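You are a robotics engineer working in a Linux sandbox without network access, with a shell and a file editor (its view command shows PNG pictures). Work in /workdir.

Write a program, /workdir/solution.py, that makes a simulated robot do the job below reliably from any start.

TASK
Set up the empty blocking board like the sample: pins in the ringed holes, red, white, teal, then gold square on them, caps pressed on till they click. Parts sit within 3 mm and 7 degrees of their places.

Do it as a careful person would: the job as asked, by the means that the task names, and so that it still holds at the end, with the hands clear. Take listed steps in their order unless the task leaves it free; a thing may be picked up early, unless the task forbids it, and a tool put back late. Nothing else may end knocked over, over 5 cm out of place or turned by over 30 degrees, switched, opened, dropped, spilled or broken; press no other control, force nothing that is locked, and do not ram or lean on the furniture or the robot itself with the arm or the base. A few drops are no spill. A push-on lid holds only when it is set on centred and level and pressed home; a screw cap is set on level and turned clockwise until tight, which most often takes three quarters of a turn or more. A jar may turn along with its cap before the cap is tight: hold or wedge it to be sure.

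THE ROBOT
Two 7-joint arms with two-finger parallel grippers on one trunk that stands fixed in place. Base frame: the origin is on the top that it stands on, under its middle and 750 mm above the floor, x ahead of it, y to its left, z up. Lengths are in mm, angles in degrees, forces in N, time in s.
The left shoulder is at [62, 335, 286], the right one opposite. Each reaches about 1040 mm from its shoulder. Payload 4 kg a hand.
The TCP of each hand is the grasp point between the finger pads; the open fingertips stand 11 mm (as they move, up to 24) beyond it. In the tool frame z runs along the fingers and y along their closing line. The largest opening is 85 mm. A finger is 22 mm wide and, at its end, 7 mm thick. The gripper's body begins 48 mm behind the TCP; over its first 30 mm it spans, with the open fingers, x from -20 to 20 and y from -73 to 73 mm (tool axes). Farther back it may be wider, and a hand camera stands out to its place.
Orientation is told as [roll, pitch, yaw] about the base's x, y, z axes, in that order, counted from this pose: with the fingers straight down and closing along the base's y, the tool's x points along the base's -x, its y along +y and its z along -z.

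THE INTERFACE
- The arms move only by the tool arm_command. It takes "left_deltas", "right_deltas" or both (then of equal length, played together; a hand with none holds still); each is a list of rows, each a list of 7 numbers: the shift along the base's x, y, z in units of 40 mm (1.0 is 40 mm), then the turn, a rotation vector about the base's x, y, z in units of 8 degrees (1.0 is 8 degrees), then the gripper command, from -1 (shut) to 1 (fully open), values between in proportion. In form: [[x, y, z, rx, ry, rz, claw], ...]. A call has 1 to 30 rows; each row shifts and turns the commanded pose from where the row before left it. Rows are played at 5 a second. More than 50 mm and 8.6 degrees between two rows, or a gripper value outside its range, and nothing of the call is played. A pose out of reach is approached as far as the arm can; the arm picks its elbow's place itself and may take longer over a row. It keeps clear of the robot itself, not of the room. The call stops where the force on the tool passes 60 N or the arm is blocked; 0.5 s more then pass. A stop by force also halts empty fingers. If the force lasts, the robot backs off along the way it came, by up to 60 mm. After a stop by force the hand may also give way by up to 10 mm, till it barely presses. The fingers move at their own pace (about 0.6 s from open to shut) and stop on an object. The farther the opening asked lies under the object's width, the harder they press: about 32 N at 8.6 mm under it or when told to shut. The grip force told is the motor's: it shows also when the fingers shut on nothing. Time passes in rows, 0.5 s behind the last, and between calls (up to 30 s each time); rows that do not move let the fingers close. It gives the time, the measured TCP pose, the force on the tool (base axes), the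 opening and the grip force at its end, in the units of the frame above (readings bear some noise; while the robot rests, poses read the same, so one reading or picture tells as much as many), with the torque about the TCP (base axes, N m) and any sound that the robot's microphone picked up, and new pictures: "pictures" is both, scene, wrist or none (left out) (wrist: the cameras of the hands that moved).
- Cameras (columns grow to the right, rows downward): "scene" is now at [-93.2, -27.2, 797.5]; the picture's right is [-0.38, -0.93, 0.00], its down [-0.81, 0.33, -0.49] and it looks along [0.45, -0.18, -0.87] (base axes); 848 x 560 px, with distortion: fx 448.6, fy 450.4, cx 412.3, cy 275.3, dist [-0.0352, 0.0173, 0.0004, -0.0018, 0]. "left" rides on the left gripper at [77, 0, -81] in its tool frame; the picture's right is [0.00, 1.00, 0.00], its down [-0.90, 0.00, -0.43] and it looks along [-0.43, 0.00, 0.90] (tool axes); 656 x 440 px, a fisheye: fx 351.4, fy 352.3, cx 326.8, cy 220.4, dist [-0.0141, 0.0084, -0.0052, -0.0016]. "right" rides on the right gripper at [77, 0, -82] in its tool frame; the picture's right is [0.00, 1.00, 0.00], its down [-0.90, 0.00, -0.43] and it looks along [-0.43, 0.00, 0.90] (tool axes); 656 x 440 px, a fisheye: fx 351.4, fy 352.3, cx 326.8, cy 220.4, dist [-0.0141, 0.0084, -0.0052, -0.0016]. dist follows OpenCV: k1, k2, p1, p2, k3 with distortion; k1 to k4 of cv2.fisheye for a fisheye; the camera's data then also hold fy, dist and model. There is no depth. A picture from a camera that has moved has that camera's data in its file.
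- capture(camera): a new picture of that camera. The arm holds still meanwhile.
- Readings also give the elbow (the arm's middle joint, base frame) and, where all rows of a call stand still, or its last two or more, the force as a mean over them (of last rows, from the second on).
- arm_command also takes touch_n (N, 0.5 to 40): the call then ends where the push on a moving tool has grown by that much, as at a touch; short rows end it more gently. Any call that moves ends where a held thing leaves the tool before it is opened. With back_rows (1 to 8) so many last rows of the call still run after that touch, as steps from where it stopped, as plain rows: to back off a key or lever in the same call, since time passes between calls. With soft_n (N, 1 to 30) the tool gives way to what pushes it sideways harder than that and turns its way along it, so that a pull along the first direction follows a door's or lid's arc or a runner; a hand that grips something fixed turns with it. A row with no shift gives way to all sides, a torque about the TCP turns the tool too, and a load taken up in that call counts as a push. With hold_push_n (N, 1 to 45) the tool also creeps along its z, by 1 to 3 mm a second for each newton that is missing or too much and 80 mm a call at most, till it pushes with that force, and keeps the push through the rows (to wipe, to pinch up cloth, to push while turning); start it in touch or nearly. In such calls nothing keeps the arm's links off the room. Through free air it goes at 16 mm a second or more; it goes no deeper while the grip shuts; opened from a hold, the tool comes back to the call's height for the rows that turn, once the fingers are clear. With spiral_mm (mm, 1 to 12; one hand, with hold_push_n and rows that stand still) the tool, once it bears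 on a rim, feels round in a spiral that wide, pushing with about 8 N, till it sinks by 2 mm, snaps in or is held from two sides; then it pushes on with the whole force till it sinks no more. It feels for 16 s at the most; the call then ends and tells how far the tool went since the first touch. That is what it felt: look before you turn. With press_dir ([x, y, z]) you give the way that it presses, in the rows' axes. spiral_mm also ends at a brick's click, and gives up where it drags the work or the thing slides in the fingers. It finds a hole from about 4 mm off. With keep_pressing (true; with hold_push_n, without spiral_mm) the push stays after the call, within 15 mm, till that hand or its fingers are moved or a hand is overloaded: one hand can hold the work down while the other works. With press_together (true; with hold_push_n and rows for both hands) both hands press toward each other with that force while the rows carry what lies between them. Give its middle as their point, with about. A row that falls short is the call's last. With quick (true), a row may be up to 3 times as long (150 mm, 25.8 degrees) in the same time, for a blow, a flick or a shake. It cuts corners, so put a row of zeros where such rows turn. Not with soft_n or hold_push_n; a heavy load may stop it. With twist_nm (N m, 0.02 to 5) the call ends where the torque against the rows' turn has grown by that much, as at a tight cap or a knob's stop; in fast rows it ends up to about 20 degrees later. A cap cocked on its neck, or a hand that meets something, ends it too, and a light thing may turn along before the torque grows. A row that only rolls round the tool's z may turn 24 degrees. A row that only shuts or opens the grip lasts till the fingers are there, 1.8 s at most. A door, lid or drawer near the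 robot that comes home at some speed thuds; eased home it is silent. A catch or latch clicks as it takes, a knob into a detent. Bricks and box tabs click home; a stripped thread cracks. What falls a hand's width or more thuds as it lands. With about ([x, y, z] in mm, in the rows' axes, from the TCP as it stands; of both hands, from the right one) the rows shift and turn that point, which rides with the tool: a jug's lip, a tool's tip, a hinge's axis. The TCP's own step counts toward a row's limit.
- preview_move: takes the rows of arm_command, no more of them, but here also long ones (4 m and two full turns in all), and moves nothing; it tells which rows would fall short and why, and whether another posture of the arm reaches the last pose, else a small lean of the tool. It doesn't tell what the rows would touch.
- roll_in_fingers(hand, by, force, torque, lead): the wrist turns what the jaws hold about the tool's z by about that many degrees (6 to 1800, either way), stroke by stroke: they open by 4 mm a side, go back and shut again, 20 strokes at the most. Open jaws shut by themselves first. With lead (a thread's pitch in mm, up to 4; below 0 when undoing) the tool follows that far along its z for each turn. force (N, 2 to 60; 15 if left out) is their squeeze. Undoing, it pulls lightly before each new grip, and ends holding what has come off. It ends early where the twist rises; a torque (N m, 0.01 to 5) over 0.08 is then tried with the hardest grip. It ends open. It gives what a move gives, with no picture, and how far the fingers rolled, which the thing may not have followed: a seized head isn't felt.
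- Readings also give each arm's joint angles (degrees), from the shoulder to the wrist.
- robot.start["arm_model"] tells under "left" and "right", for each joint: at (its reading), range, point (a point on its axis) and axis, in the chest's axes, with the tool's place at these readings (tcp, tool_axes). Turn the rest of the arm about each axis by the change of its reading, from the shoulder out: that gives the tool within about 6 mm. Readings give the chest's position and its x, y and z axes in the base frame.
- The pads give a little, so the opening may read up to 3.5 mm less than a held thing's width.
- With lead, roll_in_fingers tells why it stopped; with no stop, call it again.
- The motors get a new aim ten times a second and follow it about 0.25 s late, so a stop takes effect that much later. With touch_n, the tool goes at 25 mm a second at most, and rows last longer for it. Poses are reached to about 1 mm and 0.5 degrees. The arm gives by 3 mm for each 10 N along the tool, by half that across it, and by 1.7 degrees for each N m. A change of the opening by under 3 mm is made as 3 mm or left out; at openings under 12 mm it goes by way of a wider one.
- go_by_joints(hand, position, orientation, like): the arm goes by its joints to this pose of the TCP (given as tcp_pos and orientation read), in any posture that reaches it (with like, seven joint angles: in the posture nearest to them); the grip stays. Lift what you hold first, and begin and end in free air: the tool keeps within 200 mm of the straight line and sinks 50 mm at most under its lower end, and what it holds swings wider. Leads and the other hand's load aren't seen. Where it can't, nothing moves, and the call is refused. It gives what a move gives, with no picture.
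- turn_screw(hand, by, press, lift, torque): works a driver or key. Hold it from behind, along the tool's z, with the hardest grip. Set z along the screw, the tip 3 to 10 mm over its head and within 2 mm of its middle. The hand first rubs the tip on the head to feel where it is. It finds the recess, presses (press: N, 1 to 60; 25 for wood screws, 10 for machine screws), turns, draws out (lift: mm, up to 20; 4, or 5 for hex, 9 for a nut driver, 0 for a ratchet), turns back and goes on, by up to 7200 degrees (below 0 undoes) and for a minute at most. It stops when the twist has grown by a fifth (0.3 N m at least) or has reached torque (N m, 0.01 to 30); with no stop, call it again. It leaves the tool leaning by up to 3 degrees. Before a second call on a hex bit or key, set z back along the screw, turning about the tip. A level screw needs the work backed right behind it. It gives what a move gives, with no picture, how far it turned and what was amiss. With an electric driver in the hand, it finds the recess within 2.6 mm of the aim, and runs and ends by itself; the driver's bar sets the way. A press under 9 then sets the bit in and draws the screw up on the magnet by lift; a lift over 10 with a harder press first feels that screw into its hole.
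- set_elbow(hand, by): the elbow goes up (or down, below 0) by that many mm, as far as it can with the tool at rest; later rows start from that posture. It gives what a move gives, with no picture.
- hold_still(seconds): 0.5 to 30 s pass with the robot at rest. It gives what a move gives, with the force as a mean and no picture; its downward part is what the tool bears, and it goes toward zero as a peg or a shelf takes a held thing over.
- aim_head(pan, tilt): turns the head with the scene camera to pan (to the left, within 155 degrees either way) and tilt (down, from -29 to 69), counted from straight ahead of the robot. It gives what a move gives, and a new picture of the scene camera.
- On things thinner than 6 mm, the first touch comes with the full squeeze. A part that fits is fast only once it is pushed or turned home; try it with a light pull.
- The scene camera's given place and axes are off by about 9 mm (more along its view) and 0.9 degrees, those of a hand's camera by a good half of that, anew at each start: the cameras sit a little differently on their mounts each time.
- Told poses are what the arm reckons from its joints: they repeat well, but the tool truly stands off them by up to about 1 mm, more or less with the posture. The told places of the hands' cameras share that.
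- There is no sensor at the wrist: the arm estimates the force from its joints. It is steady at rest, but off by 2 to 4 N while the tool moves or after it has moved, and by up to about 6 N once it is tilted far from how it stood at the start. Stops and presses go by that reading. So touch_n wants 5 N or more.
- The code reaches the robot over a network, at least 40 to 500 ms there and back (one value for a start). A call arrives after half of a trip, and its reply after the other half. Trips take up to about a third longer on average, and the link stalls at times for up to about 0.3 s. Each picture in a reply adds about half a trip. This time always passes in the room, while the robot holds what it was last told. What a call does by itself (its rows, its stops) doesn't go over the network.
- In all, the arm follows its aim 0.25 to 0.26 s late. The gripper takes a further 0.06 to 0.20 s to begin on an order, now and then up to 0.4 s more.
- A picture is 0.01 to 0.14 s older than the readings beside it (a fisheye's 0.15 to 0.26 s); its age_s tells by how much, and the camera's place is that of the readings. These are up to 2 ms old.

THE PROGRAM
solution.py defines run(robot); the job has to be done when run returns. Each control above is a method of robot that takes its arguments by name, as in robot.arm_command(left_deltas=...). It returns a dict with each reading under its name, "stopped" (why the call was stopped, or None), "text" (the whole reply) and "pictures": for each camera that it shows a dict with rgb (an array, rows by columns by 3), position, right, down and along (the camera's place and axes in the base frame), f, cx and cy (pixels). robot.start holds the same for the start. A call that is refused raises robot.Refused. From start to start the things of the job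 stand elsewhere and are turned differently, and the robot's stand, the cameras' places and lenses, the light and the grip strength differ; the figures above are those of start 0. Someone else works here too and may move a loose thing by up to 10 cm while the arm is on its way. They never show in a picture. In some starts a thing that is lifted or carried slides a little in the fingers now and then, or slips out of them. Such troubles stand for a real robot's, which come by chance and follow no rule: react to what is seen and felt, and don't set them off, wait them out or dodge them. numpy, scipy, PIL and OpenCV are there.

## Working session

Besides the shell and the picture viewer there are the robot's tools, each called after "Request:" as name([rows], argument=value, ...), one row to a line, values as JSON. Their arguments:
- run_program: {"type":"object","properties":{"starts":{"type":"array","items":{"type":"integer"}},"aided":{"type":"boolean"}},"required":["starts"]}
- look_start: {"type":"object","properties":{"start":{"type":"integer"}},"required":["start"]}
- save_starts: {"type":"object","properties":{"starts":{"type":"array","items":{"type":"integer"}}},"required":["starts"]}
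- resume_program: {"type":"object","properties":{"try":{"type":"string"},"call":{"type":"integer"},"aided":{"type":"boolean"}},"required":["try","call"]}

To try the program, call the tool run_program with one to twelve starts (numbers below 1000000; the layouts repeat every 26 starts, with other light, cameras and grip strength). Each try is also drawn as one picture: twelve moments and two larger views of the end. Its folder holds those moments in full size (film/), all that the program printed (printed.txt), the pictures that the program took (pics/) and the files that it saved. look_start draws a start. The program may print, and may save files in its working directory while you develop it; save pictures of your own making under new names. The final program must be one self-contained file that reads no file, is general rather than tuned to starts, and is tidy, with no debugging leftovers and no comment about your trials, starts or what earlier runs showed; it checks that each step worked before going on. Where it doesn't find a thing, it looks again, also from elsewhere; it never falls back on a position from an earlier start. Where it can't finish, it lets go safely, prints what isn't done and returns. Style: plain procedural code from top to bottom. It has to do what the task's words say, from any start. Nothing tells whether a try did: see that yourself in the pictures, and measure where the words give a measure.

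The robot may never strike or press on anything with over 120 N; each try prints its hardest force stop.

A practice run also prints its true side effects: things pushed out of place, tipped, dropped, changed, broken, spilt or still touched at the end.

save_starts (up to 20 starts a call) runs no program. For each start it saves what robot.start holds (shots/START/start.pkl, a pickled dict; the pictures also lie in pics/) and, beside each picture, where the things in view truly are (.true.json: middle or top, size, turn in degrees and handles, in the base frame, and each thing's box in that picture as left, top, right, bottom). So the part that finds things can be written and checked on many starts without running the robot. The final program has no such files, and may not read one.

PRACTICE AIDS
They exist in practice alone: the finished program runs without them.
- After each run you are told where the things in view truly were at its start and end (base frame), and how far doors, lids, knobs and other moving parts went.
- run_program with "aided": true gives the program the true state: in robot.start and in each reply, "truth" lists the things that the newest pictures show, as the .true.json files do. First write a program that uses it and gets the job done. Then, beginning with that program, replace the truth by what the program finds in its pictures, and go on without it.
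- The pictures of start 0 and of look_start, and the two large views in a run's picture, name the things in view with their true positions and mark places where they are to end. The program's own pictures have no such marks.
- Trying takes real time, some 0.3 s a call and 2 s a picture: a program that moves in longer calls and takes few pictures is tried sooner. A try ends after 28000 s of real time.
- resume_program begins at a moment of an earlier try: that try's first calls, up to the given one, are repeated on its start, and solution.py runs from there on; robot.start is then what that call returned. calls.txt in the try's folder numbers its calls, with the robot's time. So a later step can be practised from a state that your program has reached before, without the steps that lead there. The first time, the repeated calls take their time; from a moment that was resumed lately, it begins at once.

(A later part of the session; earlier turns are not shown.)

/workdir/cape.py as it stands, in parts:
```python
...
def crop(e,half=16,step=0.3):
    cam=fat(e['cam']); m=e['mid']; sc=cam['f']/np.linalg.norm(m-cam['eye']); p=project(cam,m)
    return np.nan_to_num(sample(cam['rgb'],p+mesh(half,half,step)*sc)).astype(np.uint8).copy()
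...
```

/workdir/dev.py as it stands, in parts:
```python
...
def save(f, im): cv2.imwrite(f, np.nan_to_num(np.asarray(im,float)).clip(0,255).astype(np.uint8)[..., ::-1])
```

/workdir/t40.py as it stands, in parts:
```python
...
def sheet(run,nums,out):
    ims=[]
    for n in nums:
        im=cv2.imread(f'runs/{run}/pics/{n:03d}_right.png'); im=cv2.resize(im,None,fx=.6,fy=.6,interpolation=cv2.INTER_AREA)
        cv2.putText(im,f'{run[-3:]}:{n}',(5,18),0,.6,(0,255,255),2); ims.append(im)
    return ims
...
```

Request:
run_program(starts=[801,802,803,804,805,806,807,808,809,810,811,812])

```text
start 801: the program ran to its end; ended at 826 s after 507 calls; force stops 0; side effects: none; picture: runs/044_start801/film.png
truly, at the start (base frame, mm): blocking board middle [381.0, -189.0, 11.0], turned -162.0 degrees; blocking pin middle [531.0, -107.0, 36.0], turned 59.0 degrees; blocking pin middle [554.0, -68.0, 36.0], turned 59.0 degrees; blocking pin middle [577.0, -29.0, 36.0], turned 59.0 degrees; blocking pin middle [600.0, 9.0, 36.0], turned 59.0 degrees; granny square middle [188.0, -323.0, 19.0], turned 39.0 degrees; granny square middle [315.0, -337.0, 19.0], turned 39.0 degrees; granny square middle [245.0, -394.0, 19.0], turned 39.0 degrees; granny square middle [259.0, -267.0, 19.0], turned 39.0 degrees; pin cap middle [505.0, -214.0, 7.0], turned -19.0 degrees; pin cap middle [387.0, -397.0, 7.0], turned -98.0 degrees; pin cap middle [444.0, 72.0, 7.0], turned -126.0 degrees; pin cap middle [709.0, -75.0, 7.0], turned 114.0 degrees; pin rack middle [565.0, -49.0, 10.0], turned 59.0 degrees; rubber stamp middle [382.0, 28.0, 39.0], turned 45.0 degrees; kitchen scale tare button middle [559.0, 197.0, 19.0], slid to -0.0 (shut 0.0, open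 2.0)
truly, at the end (base frame, mm): blocking board middle [382.0, -191.0, 11.0], turned -162.0 degrees; blocking pin middle [406.0, -203.0, 38.0], turned 58.0 degrees; blocking pin middle [370.0, -215.0, 38.0], turned 60.0 degrees; blocking pin middle [395.0, -167.0, 38.0], turned 60.0 degrees; blocking pin middle [358.0, -179.0, 38.0], turned 59.0 degrees; granny square middle [382.0, -191.0, 25.0], turned 108.0 degrees; granny square middle [382.0, -191.0, 31.0], turned 17.0 degrees; granny square middle [382.0, -192.0, 37.0], turned 18.0 degrees; granny square middle [382.0, -191.0, 43.0], turned 17.0 degrees; pin cap middle [406.0, -203.0, 69.0], turned 108.0 degrees; pin cap middle [370.0, -215.0, 69.0], turned 140.0 degrees; pin cap middle [395.0, -167.0, 69.0], turned -73.0 degrees; pin cap middle [358.0, -179.0, 69.0], turned 101.0 degrees; zero key middle [260.0, -72.0, 25.0], slid to -0.0 (shut 0.0, open 2.0); count key middle [232.0, -100.0, 25.0], slid to -0.0 (shut 0.0, open 2.0); row counter middle [233.0, -78.0, 12.0], turned 45.0 degrees
truly, parts that move: kitchen scale tare button slides from 0 (shut) to 2 (open) mm: -0 at the start, -0 to -0 on the way, -0 at the end; press lever turns from 0 (shut) to 65 (open) degrees: -0 at the start, -0 to -0 on the way, -0 at the end; zero key slides from 0 (shut) to 2 (open) mm: -0 at the start, -0 to -0 on the way, -0 at the end; count key slides from 0 (shut) to 2 (open) mm: -0 at the start, -0 to -0 on the way, -0 at the end
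Trying again: the cap no longer lies there.
Done: the board is set up like the sample.

start 802: the program ran to its end; ended at 693 s after 472 calls; force stops 0; side effects: none; picture: runs/044_start802/film.png
truly, at the start (base frame, mm): blocking board middle [396.0, -236.0, 11.0], turned 141.0 degrees; blocking pin middle [506.0, -82.0, 36.0], turned 46.0 degrees; blocking pin middle [537.0, -50.0, 36.0], turned 46.0 degrees; blocking pin middle [568.0, -17.0, 36.0], turned 46.0 degrees; blocking pin middle [599.0, 16.0, 36.0], turned 46.0 degrees; granny square middle [185.0, -381.0, 19.0], turned 64.0 degrees; granny square middle [306.0, -340.0, 19.0], turned 64.0 degrees; granny square middle [266.0, -421.0, 19.0], turned 64.0 degrees; granny square middle [225.0, -300.0, 19.0], turned 64.0 degrees; pin cap middle [470.0, -121.0, 7.0], turned -151.0 degrees; pin cap middle [282.0, -123.0, 7.0], turned 151.0 degrees; pin cap middle [644.0, -96.0, 7.0], turned 47.0 degrees; pin cap middle [714.0, -6.0, 7.0], turned 69.0 degrees; rubber stamp middle [382.0, 28.0, 39.0], turned 45.0 degrees; drying stand middle [245.0, -360.0, 8.0], turned 64.0 degrees; zero key middle [260.0, -72.0, 25.0], slid to -0.0 (shut 0.0, open 2.0)
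truly, at the end (base frame, mm): blocking board middle [396.0, -236.0, 11.0], turned 140.0 degrees; blocking pin middle [399.0, -263.0, 38.0], turned 46.0 degrees; blocking pin middle [423.0, -234.0, 38.0], turned 46.0 degrees; blocking pin middle [369.0, -239.0, 38.0], turned 58.0 degrees; blocking pin middle [393.0, -210.0, 38.0], turned 46.0 degrees; granny square middle [396.0, -237.0, 25.0], turned 51.0 degrees; granny square middle [396.0, -237.0, 31.0], turned 141.0 degrees; granny square middle [396.0, -237.0, 37.0], turned 140.0 degrees; granny square middle [396.0, -236.0, 43.0], turned 50.0 degrees; pin cap middle [399.0, -263.0, 69.0], turned 95.0 degrees; pin cap middle [422.0, -234.0, 70.0], turned 68.0 degrees; pin cap middle [369.0, -239.0, 70.0], turned 132.0 degrees; pin cap middle [393.0, -210.0, 69.0], turned 134.0 degrees; zero key middle [260.0, -72.0, 25.0], slid to -0.0 (shut 0.0, open 2.0); count key middle [232.0, -100.0, 25.0], slid to -0.0 (shut 0.0, open 2.0); drying stand middle [245.0, -360.0, 8.0], turned 64.0 degrees
truly, parts that move: zero key slides from 0 (shut) to 2 (open) mm: -0 at the start, -0 to -0 on the way, -0 at the end; press lever turns from 0 (shut) to 65 (open) degrees: -0 at the start, -0 to -0 on the way, -0 at the end; count key slides from 0 (shut) to 2 (open) mm: -0 at the start, -0 to -0 on the way, -0 at the end; kitchen scale tare button slides from 0 (shut) to 2 (open) mm: -0 at the start, -0 to -0 on the way, -0 at the end
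Done: the board is set up like the sample.

start 803: the program ran to its end; ended at 744 s after 472 calls; force stops 0; side effects: none; picture: runs/044_start803/film.png
truly, at the start (base frame, mm): blocking board middle [415.0, -233.0, 11.0], turned 114.0 degrees; blocking pin middle [466.0, -96.0, 36.0], turned 51.0 degrees; blocking pin middle [494.0, -62.0, 36.0], turned 51.0 degrees; blocking pin middle [523.0, -27.0, 36.0], turned 51.0 degrees; blocking pin middle [551.0, 8.0, 36.0], turned 51.0 degrees; granny square middle [234.0, -349.0, 19.0], turned 39.0 degrees; granny square middle [360.0, -363.0, 19.0], turned 39.0 degrees; granny square middle [290.0, -419.0, 19.0], turned 39.0 degrees; granny square middle [304.0, -293.0, 19.0], turned 39.0 degrees; pin cap middle [642.0, -77.0, 7.0], turned -130.0 degrees; pin cap middle [659.0, -24.0, 7.0], turned -139.0 degrees; pin cap middle [516.0, -180.0, 7.0], turned -66.0 degrees; pin cap middle [589.0, -190.0, 7.0], turned 5.0 degrees; pin rack middle [509.0, -44.0, 10.0], turned 51.0 degrees; rubber stamp middle [382.0, 28.0, 39.0], turned 45.0 degrees; kitchen scale tare button middle [559.0, 197.0, 19.0], slid to -0.0 (shut 0.0, open 2.0)
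truly, at the end (base frame, mm): blocking board middle [416.0, -233.0, 11.0], turned 114.0 degrees; blocking pin middle [441.0, -242.0, 38.0], turned 51.0 degrees; blocking pin middle [406.0, -258.0, 38.0], turned 51.0 degrees; blocking pin middle [425.0, -208.0, 38.0], turned 68.0 degrees; blocking pin middle [391.0, -223.0, 38.0], turned 51.0 degrees; granny square middle [415.0, -233.0, 25.0], turned 24.0 degrees; granny square middle [416.0, -233.0, 31.0], turned 24.0 degrees; granny square middle [416.0, -234.0, 37.0], turned 24.0 degrees; granny square middle [416.0, -233.0, 43.0], turned 24.0 degrees; pin cap middle [425.0, -208.0, 69.0], turned 98.0 degrees; pin cap middle [391.0, -223.0, 69.0], turned 131.0 degrees; pin cap middle [441.0, -242.0, 69.0], turned 131.0 degrees; pin cap middle [406.0, -258.0, 69.0], turned 133.0 degrees; drying stand middle [297.0, -356.0, 8.0], turned 39.0 degrees; zero key middle [260.0, -72.0, 25.0], slid to -0.0 (shut 0.0, open 2.0); count key middle [232.0, -100.0, 25.0], slid to -0.0 (shut 0.0, open 2.0)
truly, parts that move: kitchen scale tare button slides from 0 (shut) to 2 (open) mm: -0 at the start, -0 to -0 on the way, -0 at the end; press ram slides from 0 (shut) to 24 (open) mm: -0 at the start, -0 to -0 on the way, -0 at the end; zero key slides from 0 (shut) to 2 (open) mm: -0 at the start, -0 to -0 on the way, -0 at the end; count key slides from 0 (shut) to 2 (open) mm: -0 at the start, -0 to -0 on the way, -0 at the end; press lever turns from 0 (shut) to 65 (open) degrees: -0 at the start, -0 to -0 on the way, -0 at the end
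Done: the board is set up like the sample.

start 804: the program ran to its end; ended at 625 s after 468 calls; force stops 0; side effects: none; picture: runs/044_start804/film.png
truly, at the start (base frame, mm): blocking board middle [407.0, -199.0, 11.0], turned 147.0 degrees; blocking pin middle [446.0, -87.0, 36.0], turned 45.0 degrees; blocking pin middle [478.0, -56.0, 36.0], turned 45.0 degrees; blocking pin middle [510.0, -24.0, 36.0], turned 45.0 degrees; blocking pin middle [542.0, 8.0, 36.0], turned 45.0 degrees; granny square middle [238.0, -319.0, 19.0], turned 26.0 degrees; granny square middle [358.0, -360.0, 19.0], turned 26.0 degrees; granny square middle [277.0, -400.0, 19.0], turned 26.0 degrees; granny square middle [318.0, -280.0, 19.0], turned 26.0 degrees; pin cap middle [529.0, -109.0, 7.0], turned -19.0 degrees; pin cap middle [234.0, -187.0, 7.0], turned 159.0 degrees; pin cap middle [612.0, 5.0, 7.0], turned 8.0 degrees; pin cap middle [304.0, -103.0, 7.0], turned 33.0 degrees; rubber stamp middle [382.0, 28.0, 39.0], turned 45.0 degrees; zero key middle [260.0, -72.0, 25.0], slid to -0.0 (shut 0.0, open 2.0); pin rack middle [494.0, -40.0, 10.0], turned 45.0 degrees
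truly, at the end (base frame, mm): blocking board middle [408.0, -200.0, 11.0], turned 147.0 degrees; blocking pin middle [414.0, -226.0, 38.0], turned 50.0 degrees; blocking pin middle [434.0, -194.0, 38.0], turned 44.0 degrees; blocking pin middle [382.0, -206.0, 38.0], turned 72.0 degrees; blocking pin middle [402.0, -173.0, 38.0], turned 36.0 degrees; granny square middle [407.0, -199.0, 25.0], turned 147.0 degrees; granny square middle [408.0, -200.0, 31.0], turned 58.0 degrees; granny square middle [408.0, -200.0, 37.0], turned -33.0 degrees; granny square middle [408.0, -200.0, 43.0], turned 58.0 degrees; pin cap middle [434.0, -194.0, 69.0], turned 141.0 degrees; pin cap middle [382.0, -206.0, 69.0], turned 105.0 degrees; pin cap middle [402.0, -173.0, 69.0], turned 141.0 degrees; pin cap middle [414.0, -226.0, 69.0], turned 137.0 degrees; zero key middle [260.0, -72.0, 25.0], slid to -0.0 (shut 0.0, open 2.0); pin rack middle [493.0, -40.0, 10.0], turned 45.0 degrees; count key middle [232.0, -100.0, 25.0], slid to -0.0 (shut 0.0, open 2.0)
truly, parts that move: zero key slides from 0 (shut) to 2 (open) mm: -0 at the start, -0 to -0 on the way, -0 at the end; count key slides from 0 (shut) to 2 (open) mm: -0 at the start, -0 to -0 on the way, -0 at the end; press lever turns from 0 (shut) to 65 (open) degrees: -0 at the start, -0 to -0 on the way, -0 at the end; kitchen scale tare button slides from 0 (shut) to 2 (open) mm: -0 at the start, -0 to -0 on the way, -0 at the end
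Done: the board is set up like the sample.

start 805: the program ran to its end; ended at 841 s after 474 calls; force stops 0; side effects: none; picture: runs/044_start805/film.png
truly, at the start (base frame, mm): blocking board middle [372.0, -162.0, 11.0], turned 55.0 degrees; blocking pin middle [489.0, -116.0, 36.0], turned 31.0 degrees; blocking pin middle [527.0, -92.0, 36.0], turned 31.0 degrees; blocking pin middle [566.0, -69.0, 36.0], turned 31.0 degrees; blocking pin middle [604.0, -46.0, 36.0], turned 31.0 degrees; granny square middle [257.0, -366.0, 19.0], turned 42.0 degrees; granny square middle [384.0, -373.0, 19.0], turned 42.0 degrees; granny square middle [317.0, -433.0, 19.0], turned 42.0 degrees; granny square middle [324.0, -306.0, 19.0], turned 42.0 degrees; pin cap middle [471.0, -227.0, 7.0], turned 77.0 degrees; pin cap middle [250.0, -212.0, 7.0], turned -41.0 degrees; pin cap middle [430.0, -44.0, 7.0], turned -167.0 degrees; pin cap middle [586.0, 72.0, 7.0], turned -32.0 degrees; rubber stamp middle [382.0, 28.0, 39.0], turned 45.0 degrees; zero key middle [260.0, -72.0, 25.0], slid to -0.0 (shut 0.0, open 2.0); index card middle [290.0, 120.0, 0.0], turned 135.0 degrees
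truly, at the end (base frame, mm): blocking board middle [372.0, -162.0, 11.0], turned 55.0 degrees; blocking pin middle [377.0, -189.0, 38.0], turned 41.0 degrees; blocking pin middle [399.0, -157.0, 38.0], turned 31.0 degrees; blocking pin middle [346.0, -167.0, 38.0], turned 19.0 degrees; blocking pin middle [367.0, -136.0, 38.0], turned 17.0 degrees; granny square middle [373.0, -163.0, 25.0], turned 146.0 degrees; granny square middle [372.0, -162.0, 31.0], turned -35.0 degrees; granny square middle [373.0, -162.0, 37.0], turned 145.0 degrees; granny square middle [372.0, -162.0, 43.0], turned 55.0 degrees; pin cap middle [377.0, -189.0, 69.0], turned 151.0 degrees; pin cap middle [346.0, -167.0, 70.0], turned 113.0 degrees; pin cap middle [399.0, -157.0, 69.0], turned 103.0 degrees; pin cap middle [367.0, -136.0, 69.0], turned 106.0 degrees; zero key middle [260.0, -72.0, 25.0], slid to -0.0 (shut 0.0, open 2.0); count key middle [232.0, -100.0, 25.0], slid to -0.0 (shut 0.0, open 2.0); row counter middle [233.0, -78.0, 12.0], turned 45.0 degrees
truly, parts that move: zero key slides from 0 (shut) to 2 (open) mm: -0 at the start, -0 to -0 on the way, -0 at the end; count key slides from 0 (shut) to 2 (open) mm: -0 at the start, -0 to -0 on the way, -0 at the end; kitchen scale tare button slides from 0 (shut) to 2 (open) mm: -0 at the start, -0 to -0 on the way, -0 at the end; press lever turns from 0 (shut) to 65 (open) degrees: -0 at the start, -0 to -0 on the way, -0 at the end
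Done: the board is set up like the sample.

start 806: the program ran to its end; ended at 729 s after 472 calls; force stops 0; side effects: none; picture: runs/044_start806/film.png
truly, at the start (base frame, mm): blocking board middle [412.0, -201.0, 11.0], turned -132.0 degrees; blocking pin middle [465.0, -52.0, 36.0], turned 13.0 degrees; blocking pin middle [509.0, -42.0, 36.0], turned 13.0 degrees; blocking pin middle [553.0, -31.0, 36.0], turned 13.0 degrees; blocking pin middle [596.0, -21.0, 36.0], turned 13.0 degrees; granny square middle [245.0, -388.0, 19.0], turned 50.0 degrees; granny square middle [372.0, -377.0, 19.0], turned 50.0 degrees; granny square middle [314.0, -446.0, 19.0], turned 50.0 degrees; granny square middle [303.0, -319.0, 19.0], turned 50.0 degrees; pin cap middle [510.0, -177.0, 7.0], turned -140.0 degrees; pin cap middle [272.0, -143.0, 7.0], turned -117.0 degrees; pin cap middle [255.0, -189.0, 7.0], turned 52.0 degrees; pin cap middle [501.0, -289.0, 7.0], turned 95.0 degrees; pin rack middle [531.0, -36.0, 10.0], turned 13.0 degrees; rubber stamp middle [382.0, 28.0, 39.0], turned 45.0 degrees; drying stand middle [308.0, -383.0, 8.0], turned 50.0 degrees
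truly, at the end (base frame, mm): blocking board middle [413.0, -201.0, 11.0], turned -132.0 degrees; blocking pin middle [414.0, -228.0, 38.0], turned 13.0 degrees; blocking pin middle [439.0, -200.0, 38.0], turned 13.0 degrees; blocking pin middle [386.0, -203.0, 38.0], turned 13.0 degrees; blocking pin middle [411.0, -175.0, 38.0], turned 13.0 degrees; granny square middle [412.0, -201.0, 25.0], turned 47.0 degrees; granny square middle [413.0, -202.0, 31.0], turned -42.0 degrees; granny square middle [413.0, -202.0, 37.0], turned 47.0 degrees; granny square middle [413.0, -202.0, 43.0], turned 48.0 degrees; pin cap middle [414.0, -228.0, 69.0], turned 106.0 degrees; pin cap middle [386.0, -203.0, 69.0], turned 136.0 degrees; pin cap middle [411.0, -175.0, 69.0], turned 139.0 degrees; pin cap middle [440.0, -200.0, 70.0], turned 139.0 degrees; zero key middle [260.0, -72.0, 25.0], slid to -0.0 (shut 0.0, open 2.0); count key middle [232.0, -100.0, 25.0], slid to -0.0 (shut 0.0, open 2.0); pin rack middle [530.0, -37.0, 10.0], turned 13.0 degrees
truly, parts that move: press lever turns from 0 (shut) to 65 (open) degrees: -0 at the start, -0 to -0 on the way, -0 at the end; zero key slides from 0 (shut) to 2 (open) mm: -0 at the start, -0 to -0 on the way, -0 at the end; count key slides from 0 (shut) to 2 (open) mm: -0 at the start, -0 to -0 on the way, -0 at the end; kitchen scale tare button slides from 0 (shut) to 2 (open) mm: -0 at the start, -0 to -0 on the way, -0 at the end
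Done: the board is set up like the sample.

start 807: the program ran to its end; ended at 708 s after 504 calls; force stops 0; side effects: none; picture: runs/044_start807/film.png
truly, at the start (base frame, mm): blocking board middle [401.0, -162.0, 11.0], turned 23.0 degrees; blocking pin middle [506.0, -68.0, 36.0], turned 31.0 degrees; blocking pin middle [545.0, -45.0, 36.0], turned 31.0 degrees; blocking pin middle [583.0, -22.0, 36.0], turned 31.0 degrees; blocking pin middle [622.0, 2.0, 36.0], turned 31.0 degrees; granny square middle [232.0, -386.0, 19.0], turned 60.0 degrees; granny square middle [355.0, -354.0, 19.0], turned 60.0 degrees; granny square middle [310.0, -432.0, 19.0], turned 60.0 degrees; granny square middle [277.0, -309.0, 19.0], turned 60.0 degrees; pin cap middle [447.0, -299.0, 7.0], turned 66.0 degrees; pin cap middle [436.0, -18.0, 7.0], turned -99.0 degrees; pin cap middle [672.0, 66.0, 7.0], turned -5.0 degrees; pin cap middle [702.0, -29.0, 7.0], turned -80.0 degrees; pin rack middle [564.0, -33.0, 10.0], turned 31.0 degrees; rubber stamp middle [382.0, 28.0, 39.0], turned 45.0 degrees; drying stand middle [294.0, -370.0, 8.0], turned 60.0 degrees
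truly, at the end (base frame, mm): blocking board middle [402.0, -162.0, 11.0], turned 23.0 degrees; blocking pin middle [427.0, -173.0, 38.0], turned 32.0 degrees; blocking pin middle [392.0, -187.0, 38.0], turned 32.0 degrees; blocking pin middle [412.0, -138.0, 38.0], turned 31.0 degrees; blocking pin middle [377.0, -152.0, 38.0], turned 31.0 degrees; granny square middle [402.0, -162.0, 25.0], turned 23.0 degrees; granny square middle [401.0, -162.0, 31.0], turned 113.0 degrees; granny square middle [402.0, -163.0, 37.0], turned 113.0 degrees; granny square middle [402.0, -162.0, 43.0], turned 23.0 degrees; pin cap middle [427.0, -173.0, 70.0], turned 168.0 degrees; pin cap middle [392.0, -187.0, 69.0], turned 146.0 degrees; pin cap middle [412.0, -138.0, 69.0], turned 109.0 degrees; pin cap middle [377.0, -152.0, 69.0], turned -159.0 degrees; zero key middle [260.0, -72.0, 25.0], slid to -0.0 (shut 0.0, open 2.0); count key middle [232.0, -100.0, 25.0], slid to -0.0 (shut 0.0, open 2.0); rubber stamp middle [382.0, 28.0, 39.0], turned 45.0 degrees
truly, parts that move: press ram slides from 0 (shut) to 24 (open) mm: -0 at the start, -0 to -0 on the way, -0 at the end; zero key slides from 0 (shut) to 2 (open) mm: -0 at the start, -0 to -0 on the way, -0 at the end; count key slides from 0 (shut) to 2 (open) mm: -0 at the start, -0 to -0 on the way, -0 at the end; kitchen scale tare button slides from 0 (shut) to 2 (open) mm: -0 at the start, -0 to -0 on the way, -0 at the end; press lever turns from 0 (shut) to 65 (open) degrees: -0 at the start, -0 to -0 on the way, -0 at the end
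Trying again: the cap no longer lies there.
Done: the board is set up like the sample.

start 808: the program ran to its end; ended at 706 s after 489 calls; force stops 0; side effects: none; picture: runs/044_start808/film.png
truly, at the start (base frame, mm): blocking board middle [466.0, -252.0, 11.0], turned 24.0 degrees; blocking pin middle [474.0, -60.0, 36.0], turned 30.0 degrees; blocking pin middle [513.0, -37.0, 36.0], turned 30.0 degrees; blocking pin middle [552.0, -15.0, 36.0], turned 30.0 degrees; blocking pin middle [591.0, 8.0, 36.0], turned 30.0 degrees; granny square middle [236.0, -362.0, 19.0], turned 63.0 degrees; granny square middle [357.0, -322.0, 19.0], turned 63.0 degrees; granny square middle [317.0, -403.0, 19.0], turned 63.0 degrees; granny square middle [277.0, -282.0, 19.0], turned 63.0 degrees; pin cap middle [392.0, -170.0, 7.0], turned 105.0 degrees; pin cap middle [332.0, -114.0, 7.0], turned 150.0 degrees; pin cap middle [587.0, -78.0, 7.0], turned -94.0 degrees; pin cap middle [610.0, -128.0, 7.0], turned -118.0 degrees; rubber stamp middle [382.0, 28.0, 39.0], turned 45.0 degrees; pin rack middle [532.0, -26.0, 10.0], turned 30.0 degrees; kitchen scale tare button middle [559.0, 197.0, 19.0], slid to -0.0 (shut 0.0, open 2.0)
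truly, at the end (base frame, mm): blocking board middle [467.0, -253.0, 11.0], turned 24.0 degrees; blocking pin middle [493.0, -262.0, 38.0], turned 16.0 degrees; blocking pin middle [458.0, -278.0, 38.0], turned 0.0 degrees; blocking pin middle [477.0, -228.0, 38.0], turned 30.0 degrees; blocking pin middle [443.0, -243.0, 38.0], turned 38.0 degrees; granny square middle [467.0, -253.0, 25.0], turned 24.0 degrees; granny square middle [467.0, -253.0, 31.0], turned 24.0 degrees; granny square middle [467.0, -253.0, 37.0], turned 24.0 degrees; granny square middle [467.0, -253.0, 43.0], turned 114.0 degrees; pin cap middle [458.0, -278.0, 69.0], turned 94.0 degrees; pin cap middle [493.0, -262.0, 70.0], turned 94.0 degrees; pin cap middle [477.0, -228.0, 69.0], turned 135.0 degrees; pin cap middle [443.0, -243.0, 69.0], turned 129.0 degrees; drying stand middle [297.0, -342.0, 8.0], turned 63.0 degrees; pin rack middle [534.0, -25.0, 10.0], turned 30.0 degrees; zero key middle [260.0, -72.0, 25.0], slid to -0.0 (shut 0.0, open 2.0)
truly, parts that move: kitchen scale tare button slides from 0 (shut) to 2 (open) mm: -0 at the start, -0 to -0 on the way, -0 at the end; zero key slides from 0 (shut) to 2 (open) mm: -0 at the start, -0 to -0 on the way, -0 at the end; count key slides from 0 (shut) to 2 (open) mm: -0 at the start, -0 to -0 on the way, -0 at the end; press lever turns from 0 (shut) to 65 (open) degrees: -0 at the start, -0 to -0 on the way, -0 at the end
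Trying again: the pin had slid in the fingers.
Trying again: the pin is not in the hand.
Done: the board is set up like the sample.

start 809: the program ran to its end; ended at 1175 s after 677 calls; force stops 0; side effects: none; picture: runs/044_start809/film.png
truly, at the start (base frame, mm): blocking board middle [385.0, -194.0, 11.0], turned -42.0 degrees; blocking pin middle [541.0, -97.0, 36.0], turned 61.0 degrees; blocking pin middle [563.0, -58.0, 36.0], turned 61.0 degrees; blocking pin middle [585.0, -19.0, 36.0], turned 61.0 degrees; blocking pin middle [607.0, 20.0, 36.0], turned 61.0 degrees; granny square middle [192.0, -369.0, 19.0], turned 59.0 degrees; granny square middle [315.0, -337.0, 19.0], turned 59.0 degrees; granny square middle [269.0, -415.0, 19.0], turned 59.0 degrees; granny square middle [238.0, -291.0, 19.0], turned 59.0 degrees; pin cap middle [414.0, 80.0, 7.0], turned -179.0 degrees; pin cap middle [709.0, 74.0, 7.0], turned 86.0 degrees; pin cap middle [284.0, -32.0, 7.0], turned 40.0 degrees; pin cap middle [418.0, -93.0, 7.0], turned -55.0 degrees; rubber stamp middle [382.0, 28.0, 39.0], turned 45.0 degrees; zero key middle [260.0, -72.0, 25.0], slid to -0.0 (shut 0.0, open 2.0); index card middle [290.0, 120.0, 0.0], turned 135.0 degrees
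truly, at the end (base frame, mm): blocking board middle [385.0, -194.0, 11.0], turned -42.0 degrees; blocking pin middle [386.0, -221.0, 38.0], turned 45.0 degrees; blocking pin middle [412.0, -193.0, 38.0], turned 60.0 degrees; blocking pin middle [384.0, -167.0, 38.0], turned 60.0 degrees; blocking pin middle [358.0, -195.0, 38.0], turned 60.0 degrees; granny square middle [385.0, -194.0, 25.0], turned 48.0 degrees; granny square middle [385.0, -195.0, 31.0], turned 138.0 degrees; granny square middle [385.0, -194.0, 37.0], turned 138.0 degrees; granny square middle [385.0, -194.0, 43.0], turned 138.0 degrees; pin cap middle [358.0, -195.0, 69.0], turned 143.0 degrees; pin cap middle [384.0, -167.0, 69.0], turned 139.0 degrees; pin cap middle [412.0, -193.0, 70.0], turned 142.0 degrees; pin cap middle [386.0, -221.0, 69.0], turned 106.0 degrees; zero key middle [260.0, -72.0, 25.0], slid to -0.0 (shut 0.0, open 2.0); count key middle [232.0, -100.0, 25.0], slid to -0.0 (shut 0.0, open 2.0); row counter middle [233.0, -78.0, 12.0], turned 45.0 degrees
truly, parts that move: zero key slides from 0 (shut) to 2 (open) mm: -0 at the start, -0 to -0 on the way, -0 at the end; count key slides from 0 (shut) to 2 (open) mm: -0 at the start, -0 to -0 on the way, -0 at the end; kitchen scale tare button slides from 0 (shut) to 2 (open) mm: -0 at the start, -0 to -0 on the way, -0 at the end; press lever turns from 0 (shut) to 65 (open) degrees: -0 at the start, -0 to -0 on the way, -0 at the end
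Trying again: the pin had slid in the fingers.
Trying again: the pin did not go into its hole.
Trying again: the pin did not go into its hole.
Done: the board is set up like the sample.

start 810: the program ran to its end; ended at 722 s after 493 calls; force stops 0; side effects: none; picture: runs/044_start810/film.png
truly, at the start (base frame, mm): blocking board middle [424.0, -184.0, 11.0], turned 90.0 degrees; blocking pin middle [538.0, -115.0, 36.0], turned 30.0 degrees; blocking pin middle [577.0, -93.0, 36.0], turned 30.0 degrees; blocking pin middle [616.0, -70.0, 36.0], turned 30.0 degrees; blocking pin middle [655.0, -47.0, 36.0], turned 30.0 degrees; granny square middle [193.0, -358.0, 19.0], turned 61.0 degrees; granny square middle [315.0, -323.0, 19.0], turned 61.0 degrees; granny square middle [271.0, -401.0, 19.0], turned 61.0 degrees; granny square middle [236.0, -279.0, 19.0], turned 61.0 degrees; pin cap middle [423.0, -37.0, 7.0], turned -92.0 degrees; pin cap middle [348.0, -61.0, 7.0], turned -72.0 degrees; pin cap middle [451.0, -304.0, 7.0], turned 133.0 degrees; pin cap middle [537.0, -254.0, 7.0], turned -92.0 degrees; pin rack middle [597.0, -81.0, 10.0], turned 30.0 degrees; rubber stamp middle [382.0, 28.0, 39.0], turned 45.0 degrees; drying stand middle [254.0, -340.0, 8.0], turned 61.0 degrees
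truly, at the end (base frame, mm): blocking board middle [424.0, -184.0, 11.0], turned 90.0 degrees; blocking pin middle [443.0, -203.0, 38.0], turned 30.0 degrees; blocking pin middle [405.0, -203.0, 38.0], turned 30.0 degrees; blocking pin middle [444.0, -165.0, 38.0], turned 30.0 degrees; blocking pin middle [406.0, -165.0, 38.0], turned 30.0 degrees; granny square middle [424.0, -184.0, 25.0], turned 0.0 degrees; granny square middle [424.0, -184.0, 31.0], turned 0.0 degrees; granny square middle [424.0, -184.0, 37.0], turned 90.0 degrees; granny square middle [424.0, -184.0, 43.0], turned 0.0 degrees; pin cap middle [406.0, -165.0, 69.0], turned 105.0 degrees; pin cap middle [444.0, -165.0, 69.0], turned 100.0 degrees; pin cap middle [443.0, -203.0, 69.0], turned 98.0 degrees; pin cap middle [405.0, -203.0, 69.0], turned 142.0 degrees; zero key middle [260.0, -72.0, 25.0], slid to -0.0 (shut 0.0, open 2.0); count key middle [232.0, -100.0, 25.0], slid to -0.0 (shut 0.0, open 2.0); rubber stamp middle [382.0, 28.0, 39.0], turned 45.0 degrees
truly, parts that move: zero key slides from 0 (shut) to 2 (open) mm: -0 at the start, -0 to -0 on the way, -0 at the end; count key slides from 0 (shut) to 2 (open) mm: -0 at the start, -0 to -0 on the way, -0 at the end; kitchen scale tare button slides from 0 (shut) to 2 (open) mm: -0 at the start, -0 to -0 on the way, -0 at the end; press lever turns from 0 (shut) to 65 (open) degrees: -0 at the start, -0 to -0 on the way, -0 at the end
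Trying again: the cap no longer lies there.
Done: the board is set up like the sample.

start 811: the program ran to its end; ended at 682 s after 460 calls; force stops 0; side effects: none; picture: runs/044_start811/film.png
truly, at the start (base frame, mm): blocking board middle [365.0, -173.0, 11.0], turned -84.0 degrees; blocking pin middle [494.0, -103.0, 36.0], turned 22.0 degrees; blocking pin middle [535.0, -86.0, 36.0], turned 22.0 degrees; blocking pin middle [577.0, -69.0, 36.0], turned 22.0 degrees; blocking pin middle [618.0, -52.0, 36.0], turned 22.0 degrees; granny square middle [175.0, -372.0, 19.0], turned 56.0 degrees; granny square middle [299.0, -346.0, 19.0], turned 56.0 degrees; granny square middle [250.0, -421.0, 19.0], turned 56.0 degrees; granny square middle [224.0, -297.0, 19.0], turned 56.0 degrees; pin cap middle [733.0, 20.0, 7.0], turned -78.0 degrees; pin cap middle [634.0, 33.0, 7.0], turned 9.0 degrees; pin cap middle [524.0, 86.0, 7.0], turned 10.0 degrees; pin cap middle [674.0, 1.0, 7.0], turned 139.0 degrees; kitchen scale tare button middle [559.0, 197.0, 19.0], slid to -0.0 (shut 0.0, open 2.0); rubber stamp middle [382.0, 28.0, 39.0], turned 45.0 degrees; pin rack middle [556.0, -77.0, 10.0], turned 22.0 degrees
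truly, at the end (base frame, mm): blocking board middle [366.0, -173.0, 11.0], turned -84.0 degrees; blocking pin middle [387.0, -190.0, 38.0], turned 22.0 degrees; blocking pin middle [349.0, -194.0, 38.0], turned 22.0 degrees; blocking pin middle [383.0, -152.0, 38.0], turned 22.0 degrees; blocking pin middle [345.0, -156.0, 38.0], turned 22.0 degrees; granny square middle [365.0, -173.0, 25.0], turned 6.0 degrees; granny square middle [366.0, -173.0, 31.0], turned 6.0 degrees; granny square middle [366.0, -173.0, 37.0], turned 6.0 degrees; granny square middle [366.0, -173.0, 43.0], turned 6.0 degrees; pin cap middle [345.0, -156.0, 69.0], turned 111.0 degrees; pin cap middle [349.0, -194.0, 69.0], turned 111.0 degrees; pin cap middle [386.0, -190.0, 70.0], turned 111.0 degrees; pin cap middle [383.0, -152.0, 69.0], turned 142.0 degrees; zero key middle [260.0, -72.0, 25.0], slid to -0.0 (shut 0.0, open 2.0); count key middle [232.0, -100.0, 25.0], slid to -0.0 (shut 0.0, open 2.0); row counter middle [233.0, -78.0, 12.0], turned 45.0 degrees
truly, parts that move: kitchen scale tare button slides from 0 (shut) to 2 (open) mm: -0 at the start, -0 to -0 on the way, -0 at the end; zero key slides from 0 (shut) to 2 (open) mm: -0 at the start, -0 to -0 on the way, -0 at the end; count key slides from 0 (shut) to 2 (open) mm: -0 at the start, -0 to -0 on the way, -0 at the end; press lever turns from 0 (shut) to 65 (open) degrees: -0 at the start, -0 to -0 on the way, -0 at the end
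Done: the board is set up like the sample.

start 812: the program ran to its end; ended at 722 s after 471 calls; force stops 0; side effects: none; picture: runs/044_start812/film.png
truly, at the start (base frame, mm): blocking board middle [435.0, -237.0, 11.0], turned -78.0 degrees; blocking pin middle [488.0, -18.0, 36.0], turned 33.0 degrees; blocking pin middle [526.0, 6.0, 36.0], turned 33.0 degrees; blocking pin middle [564.0, 31.0, 36.0], turned 33.0 degrees; blocking pin middle [602.0, 55.0, 36.0], turned 33.0 degrees; granny square middle [219.0, -392.0, 19.0], turned 81.0 degrees; granny square middle [322.0, -317.0, 19.0], turned 81.0 degrees; granny square middle [307.0, -406.0, 19.0], turned 81.0 degrees; granny square middle [233.0, -303.0, 19.0], turned 81.0 degrees; pin cap middle [314.0, -53.0, 7.0], turned -49.0 degrees; pin cap middle [331.0, -161.0, 7.0], turned -117.0 degrees; pin cap middle [354.0, -29.0, 7.0], turned 131.0 degrees; pin cap middle [626.0, -4.0, 7.0], turned -13.0 degrees; rubber stamp middle [382.0, 28.0, 39.0], turned 45.0 degrees; pin rack middle [545.0, 18.0, 10.0], turned 33.0 degrees; kitchen scale middle [460.0, 219.0, 9.0], turned 45.0 degrees
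truly, at the end (base frame, mm): blocking board middle [435.0, -237.0, 11.0], turned -78.0 degrees; blocking pin middle [458.0, -252.0, 38.0], turned 33.0 degrees; blocking pin middle [421.0, -259.0, 38.0], turned 32.0 degrees; blocking pin middle [450.0, -214.0, 38.0], turned 32.0 degrees; blocking pin middle [413.0, -222.0, 38.0], turned 32.0 degrees; granny square middle [435.0, -237.0, 25.0], turned 12.0 degrees; granny square middle [435.0, -237.0, 31.0], turned 102.0 degrees; granny square middle [435.0, -238.0, 37.0], turned 102.0 degrees; granny square middle [435.0, -237.0, 43.0], turned 12.0 degrees; pin cap middle [421.0, -259.0, 69.0], turned 96.0 degrees; pin cap middle [458.0, -252.0, 69.0], turned 131.0 degrees; pin cap middle [450.0, -214.0, 69.0], turned 97.0 degrees; pin cap middle [413.0, -222.0, 69.0], turned 139.0 degrees; drying stand middle [270.0, -354.0, 8.0], turned 81.0 degrees; zero key middle [260.0, -72.0, 25.0], slid to -0.0 (shut 0.0, open 2.0); count key middle [232.0, -100.0, 25.0], slid to -0.0 (shut 0.0, open 2.0)
truly, parts that move: press ram slides from 0 (shut) to 24 (open) mm: -0 at the start, -0 to -0 on the way, -0 at the end; zero key slides from 0 (shut) to 2 (open) mm: -0 at the start, -0 to -0 on the way, -0 at the end; count key slides from 0 (shut) to 2 (open) mm: -0 at the start, -0 to -0 on the way, -0 at the end; kitchen scale tare button slides from 0 (shut) to 2 (open) mm: -0 at the start, -0 to -0 on the way, -0 at the end; press lever turns from 0 (shut) to 65 (open) degrees: -0 at the start, -0 to -0 on the way, -0 at the end
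Done: the board is set up like the sample.
```

```bash
cd /workdir && cat t41.py && ls runs/044_start809 runs/044_start809/film && ls runs/044_start809/pics/*.png | wc -l && ls runs/044_start808/pics/*.png | wc -l && python - <<'E'
import glob
from PIL import Image, ImageDraw
W=Image.new('RGB',(4*420,3*360))
for i,d in enumerate(sorted(glob.glob('runs/044_start*'))):
    f=sorted(glob.glob(d+'/pics/*right.png'))[-1]
    im=Image.open(f).convert('RGB').crop((188,60,468,300)).resize((420,360),Image.LANCZOS)
    ImageDraw.Draw(im).text((4,4),d[-3:],fill=(255,0,0))
    W.paste(im,(i%4*420,i//4*360))
W.save('/tmp/ends.png')
E
```

```text
import glob,cv2,numpy as np,sys
def sheet(run,lo,hi,out,f=.33,cols=7):
    ims=[]
    for p in sorted(glob.glob(f'runs/{run}/pics/*right.png')):
        n=int(p.split('/')[-1][:3])
        if lo<=n<=hi:
            im=cv2.resize(cv2.imread(p),None,fx=f,fy=f,interpolation=cv2.INTER_AREA); cv2.putText(im,str(n),(3,14),0,.5,(0,255,255),2); ims.append(im)
    while len(ims)%cols: ims.append(ims[0]*0)
    cv2.imwrite(out,np.vstack([np.hstack(ims[i:i+cols]) for i in range(0,len(ims),cols)]))
if __name__=='__main__':
    sheet(sys.argv[1],int(sys.argv[2]),int(sys.argv[3]),'/tmp/a.png',float(sys.argv[4]),int(sys.argv[5]))
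runs/044_start809:
calls.txt
film
film.png
pics
printed.txt
solution.py

runs/044_start809/film:
00_0s.png
01_45s.png
02_83s.png
03_145s.png
04_203s.png
05_283s.png
06_392s.png
07_544s.png
08_712s.png
09_878s.png
10_1031s.png
11_1175s.png
103
77
```

View /tmp/ends.png

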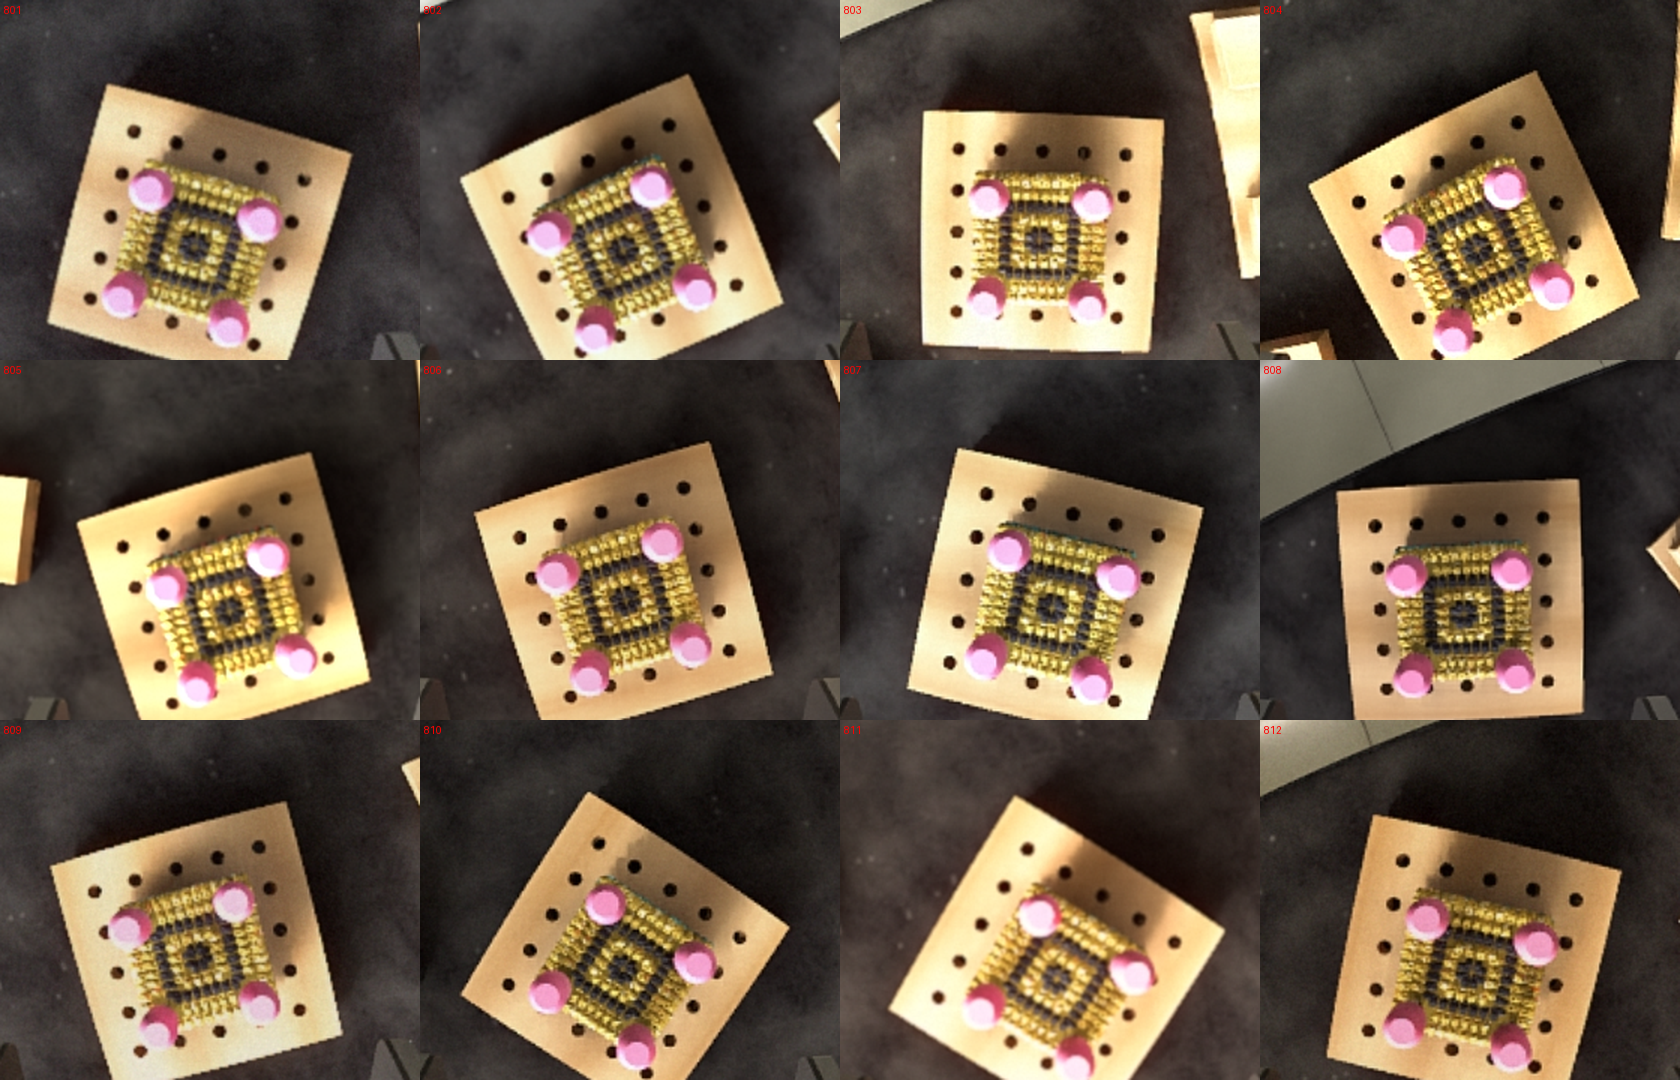

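View /workdir/runs/044_start809/film.png

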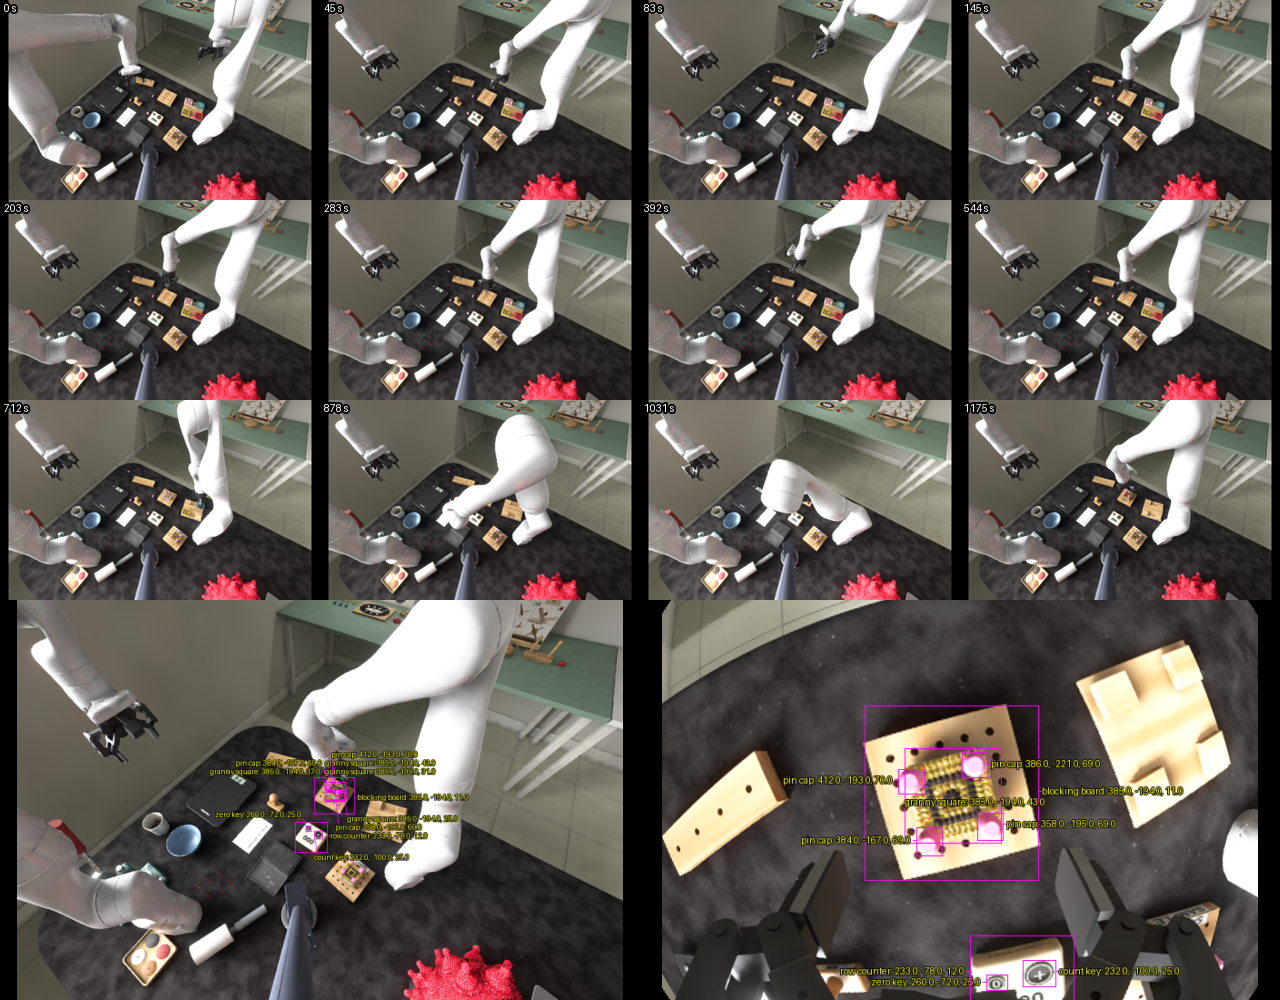

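```bash
cd /workdir && python t41.py 044_start809 20 330 0.36 7 && cp /tmp/a.png /tmp/b.png && ls runs/044_start802/pics/*right.png | sed 's/.*\///;s/_right.png//' | tr '\n' ' '; python t41.py 044_start802 150 270 0.3 8; grep -n "^def run" -B2 -A45 solution.py
```

```text
000 007 012 017 021 024 028 031 036 040 044 049 054 058 063 068 079 087 100 111 119 131 142 149 162 172 180 192 198 204 213 218 224 231 240 245 249 257 266 270 276 282 291 296 300 304 308 316 328 331 338 355 359 364 371 382 385 392 405 409 413 417 423 430 441 444 450 466 470 475 482 492 495 501 518 1943-
1944-
1945:def run(robot):
1946-    begin(robot)
1947-    steps = [('finding the board', calibrate), ('finding the rack', note_table)]
1948-    steps += [(f'pin {number}', set_pin) for number in (1, 2, 3, 4)]
1949-    steps += [(f'the {colour} square', lay_square, level) for level, colour in enumerate(COLOURS)]
1950-    steps += [(f'cap {number}', cap_pin) for number in (1, 2, 3, 4)]
1951-    steps += [('the last check', inspect)]
1952-    try:
1953-        swing(*HOME)
1954-        while steps:
1955-            persist(*steps[0][1:])
1956-            steps.pop(0)
1957-        print('Done: the board is set up like the sample.')
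1958-    except Missed as miss:
1959-        print(f"Not done: {', '.join(step[0] for step in steps)} ({miss}).")
1960-        get_clear(miss)
1961-        put_back()
```

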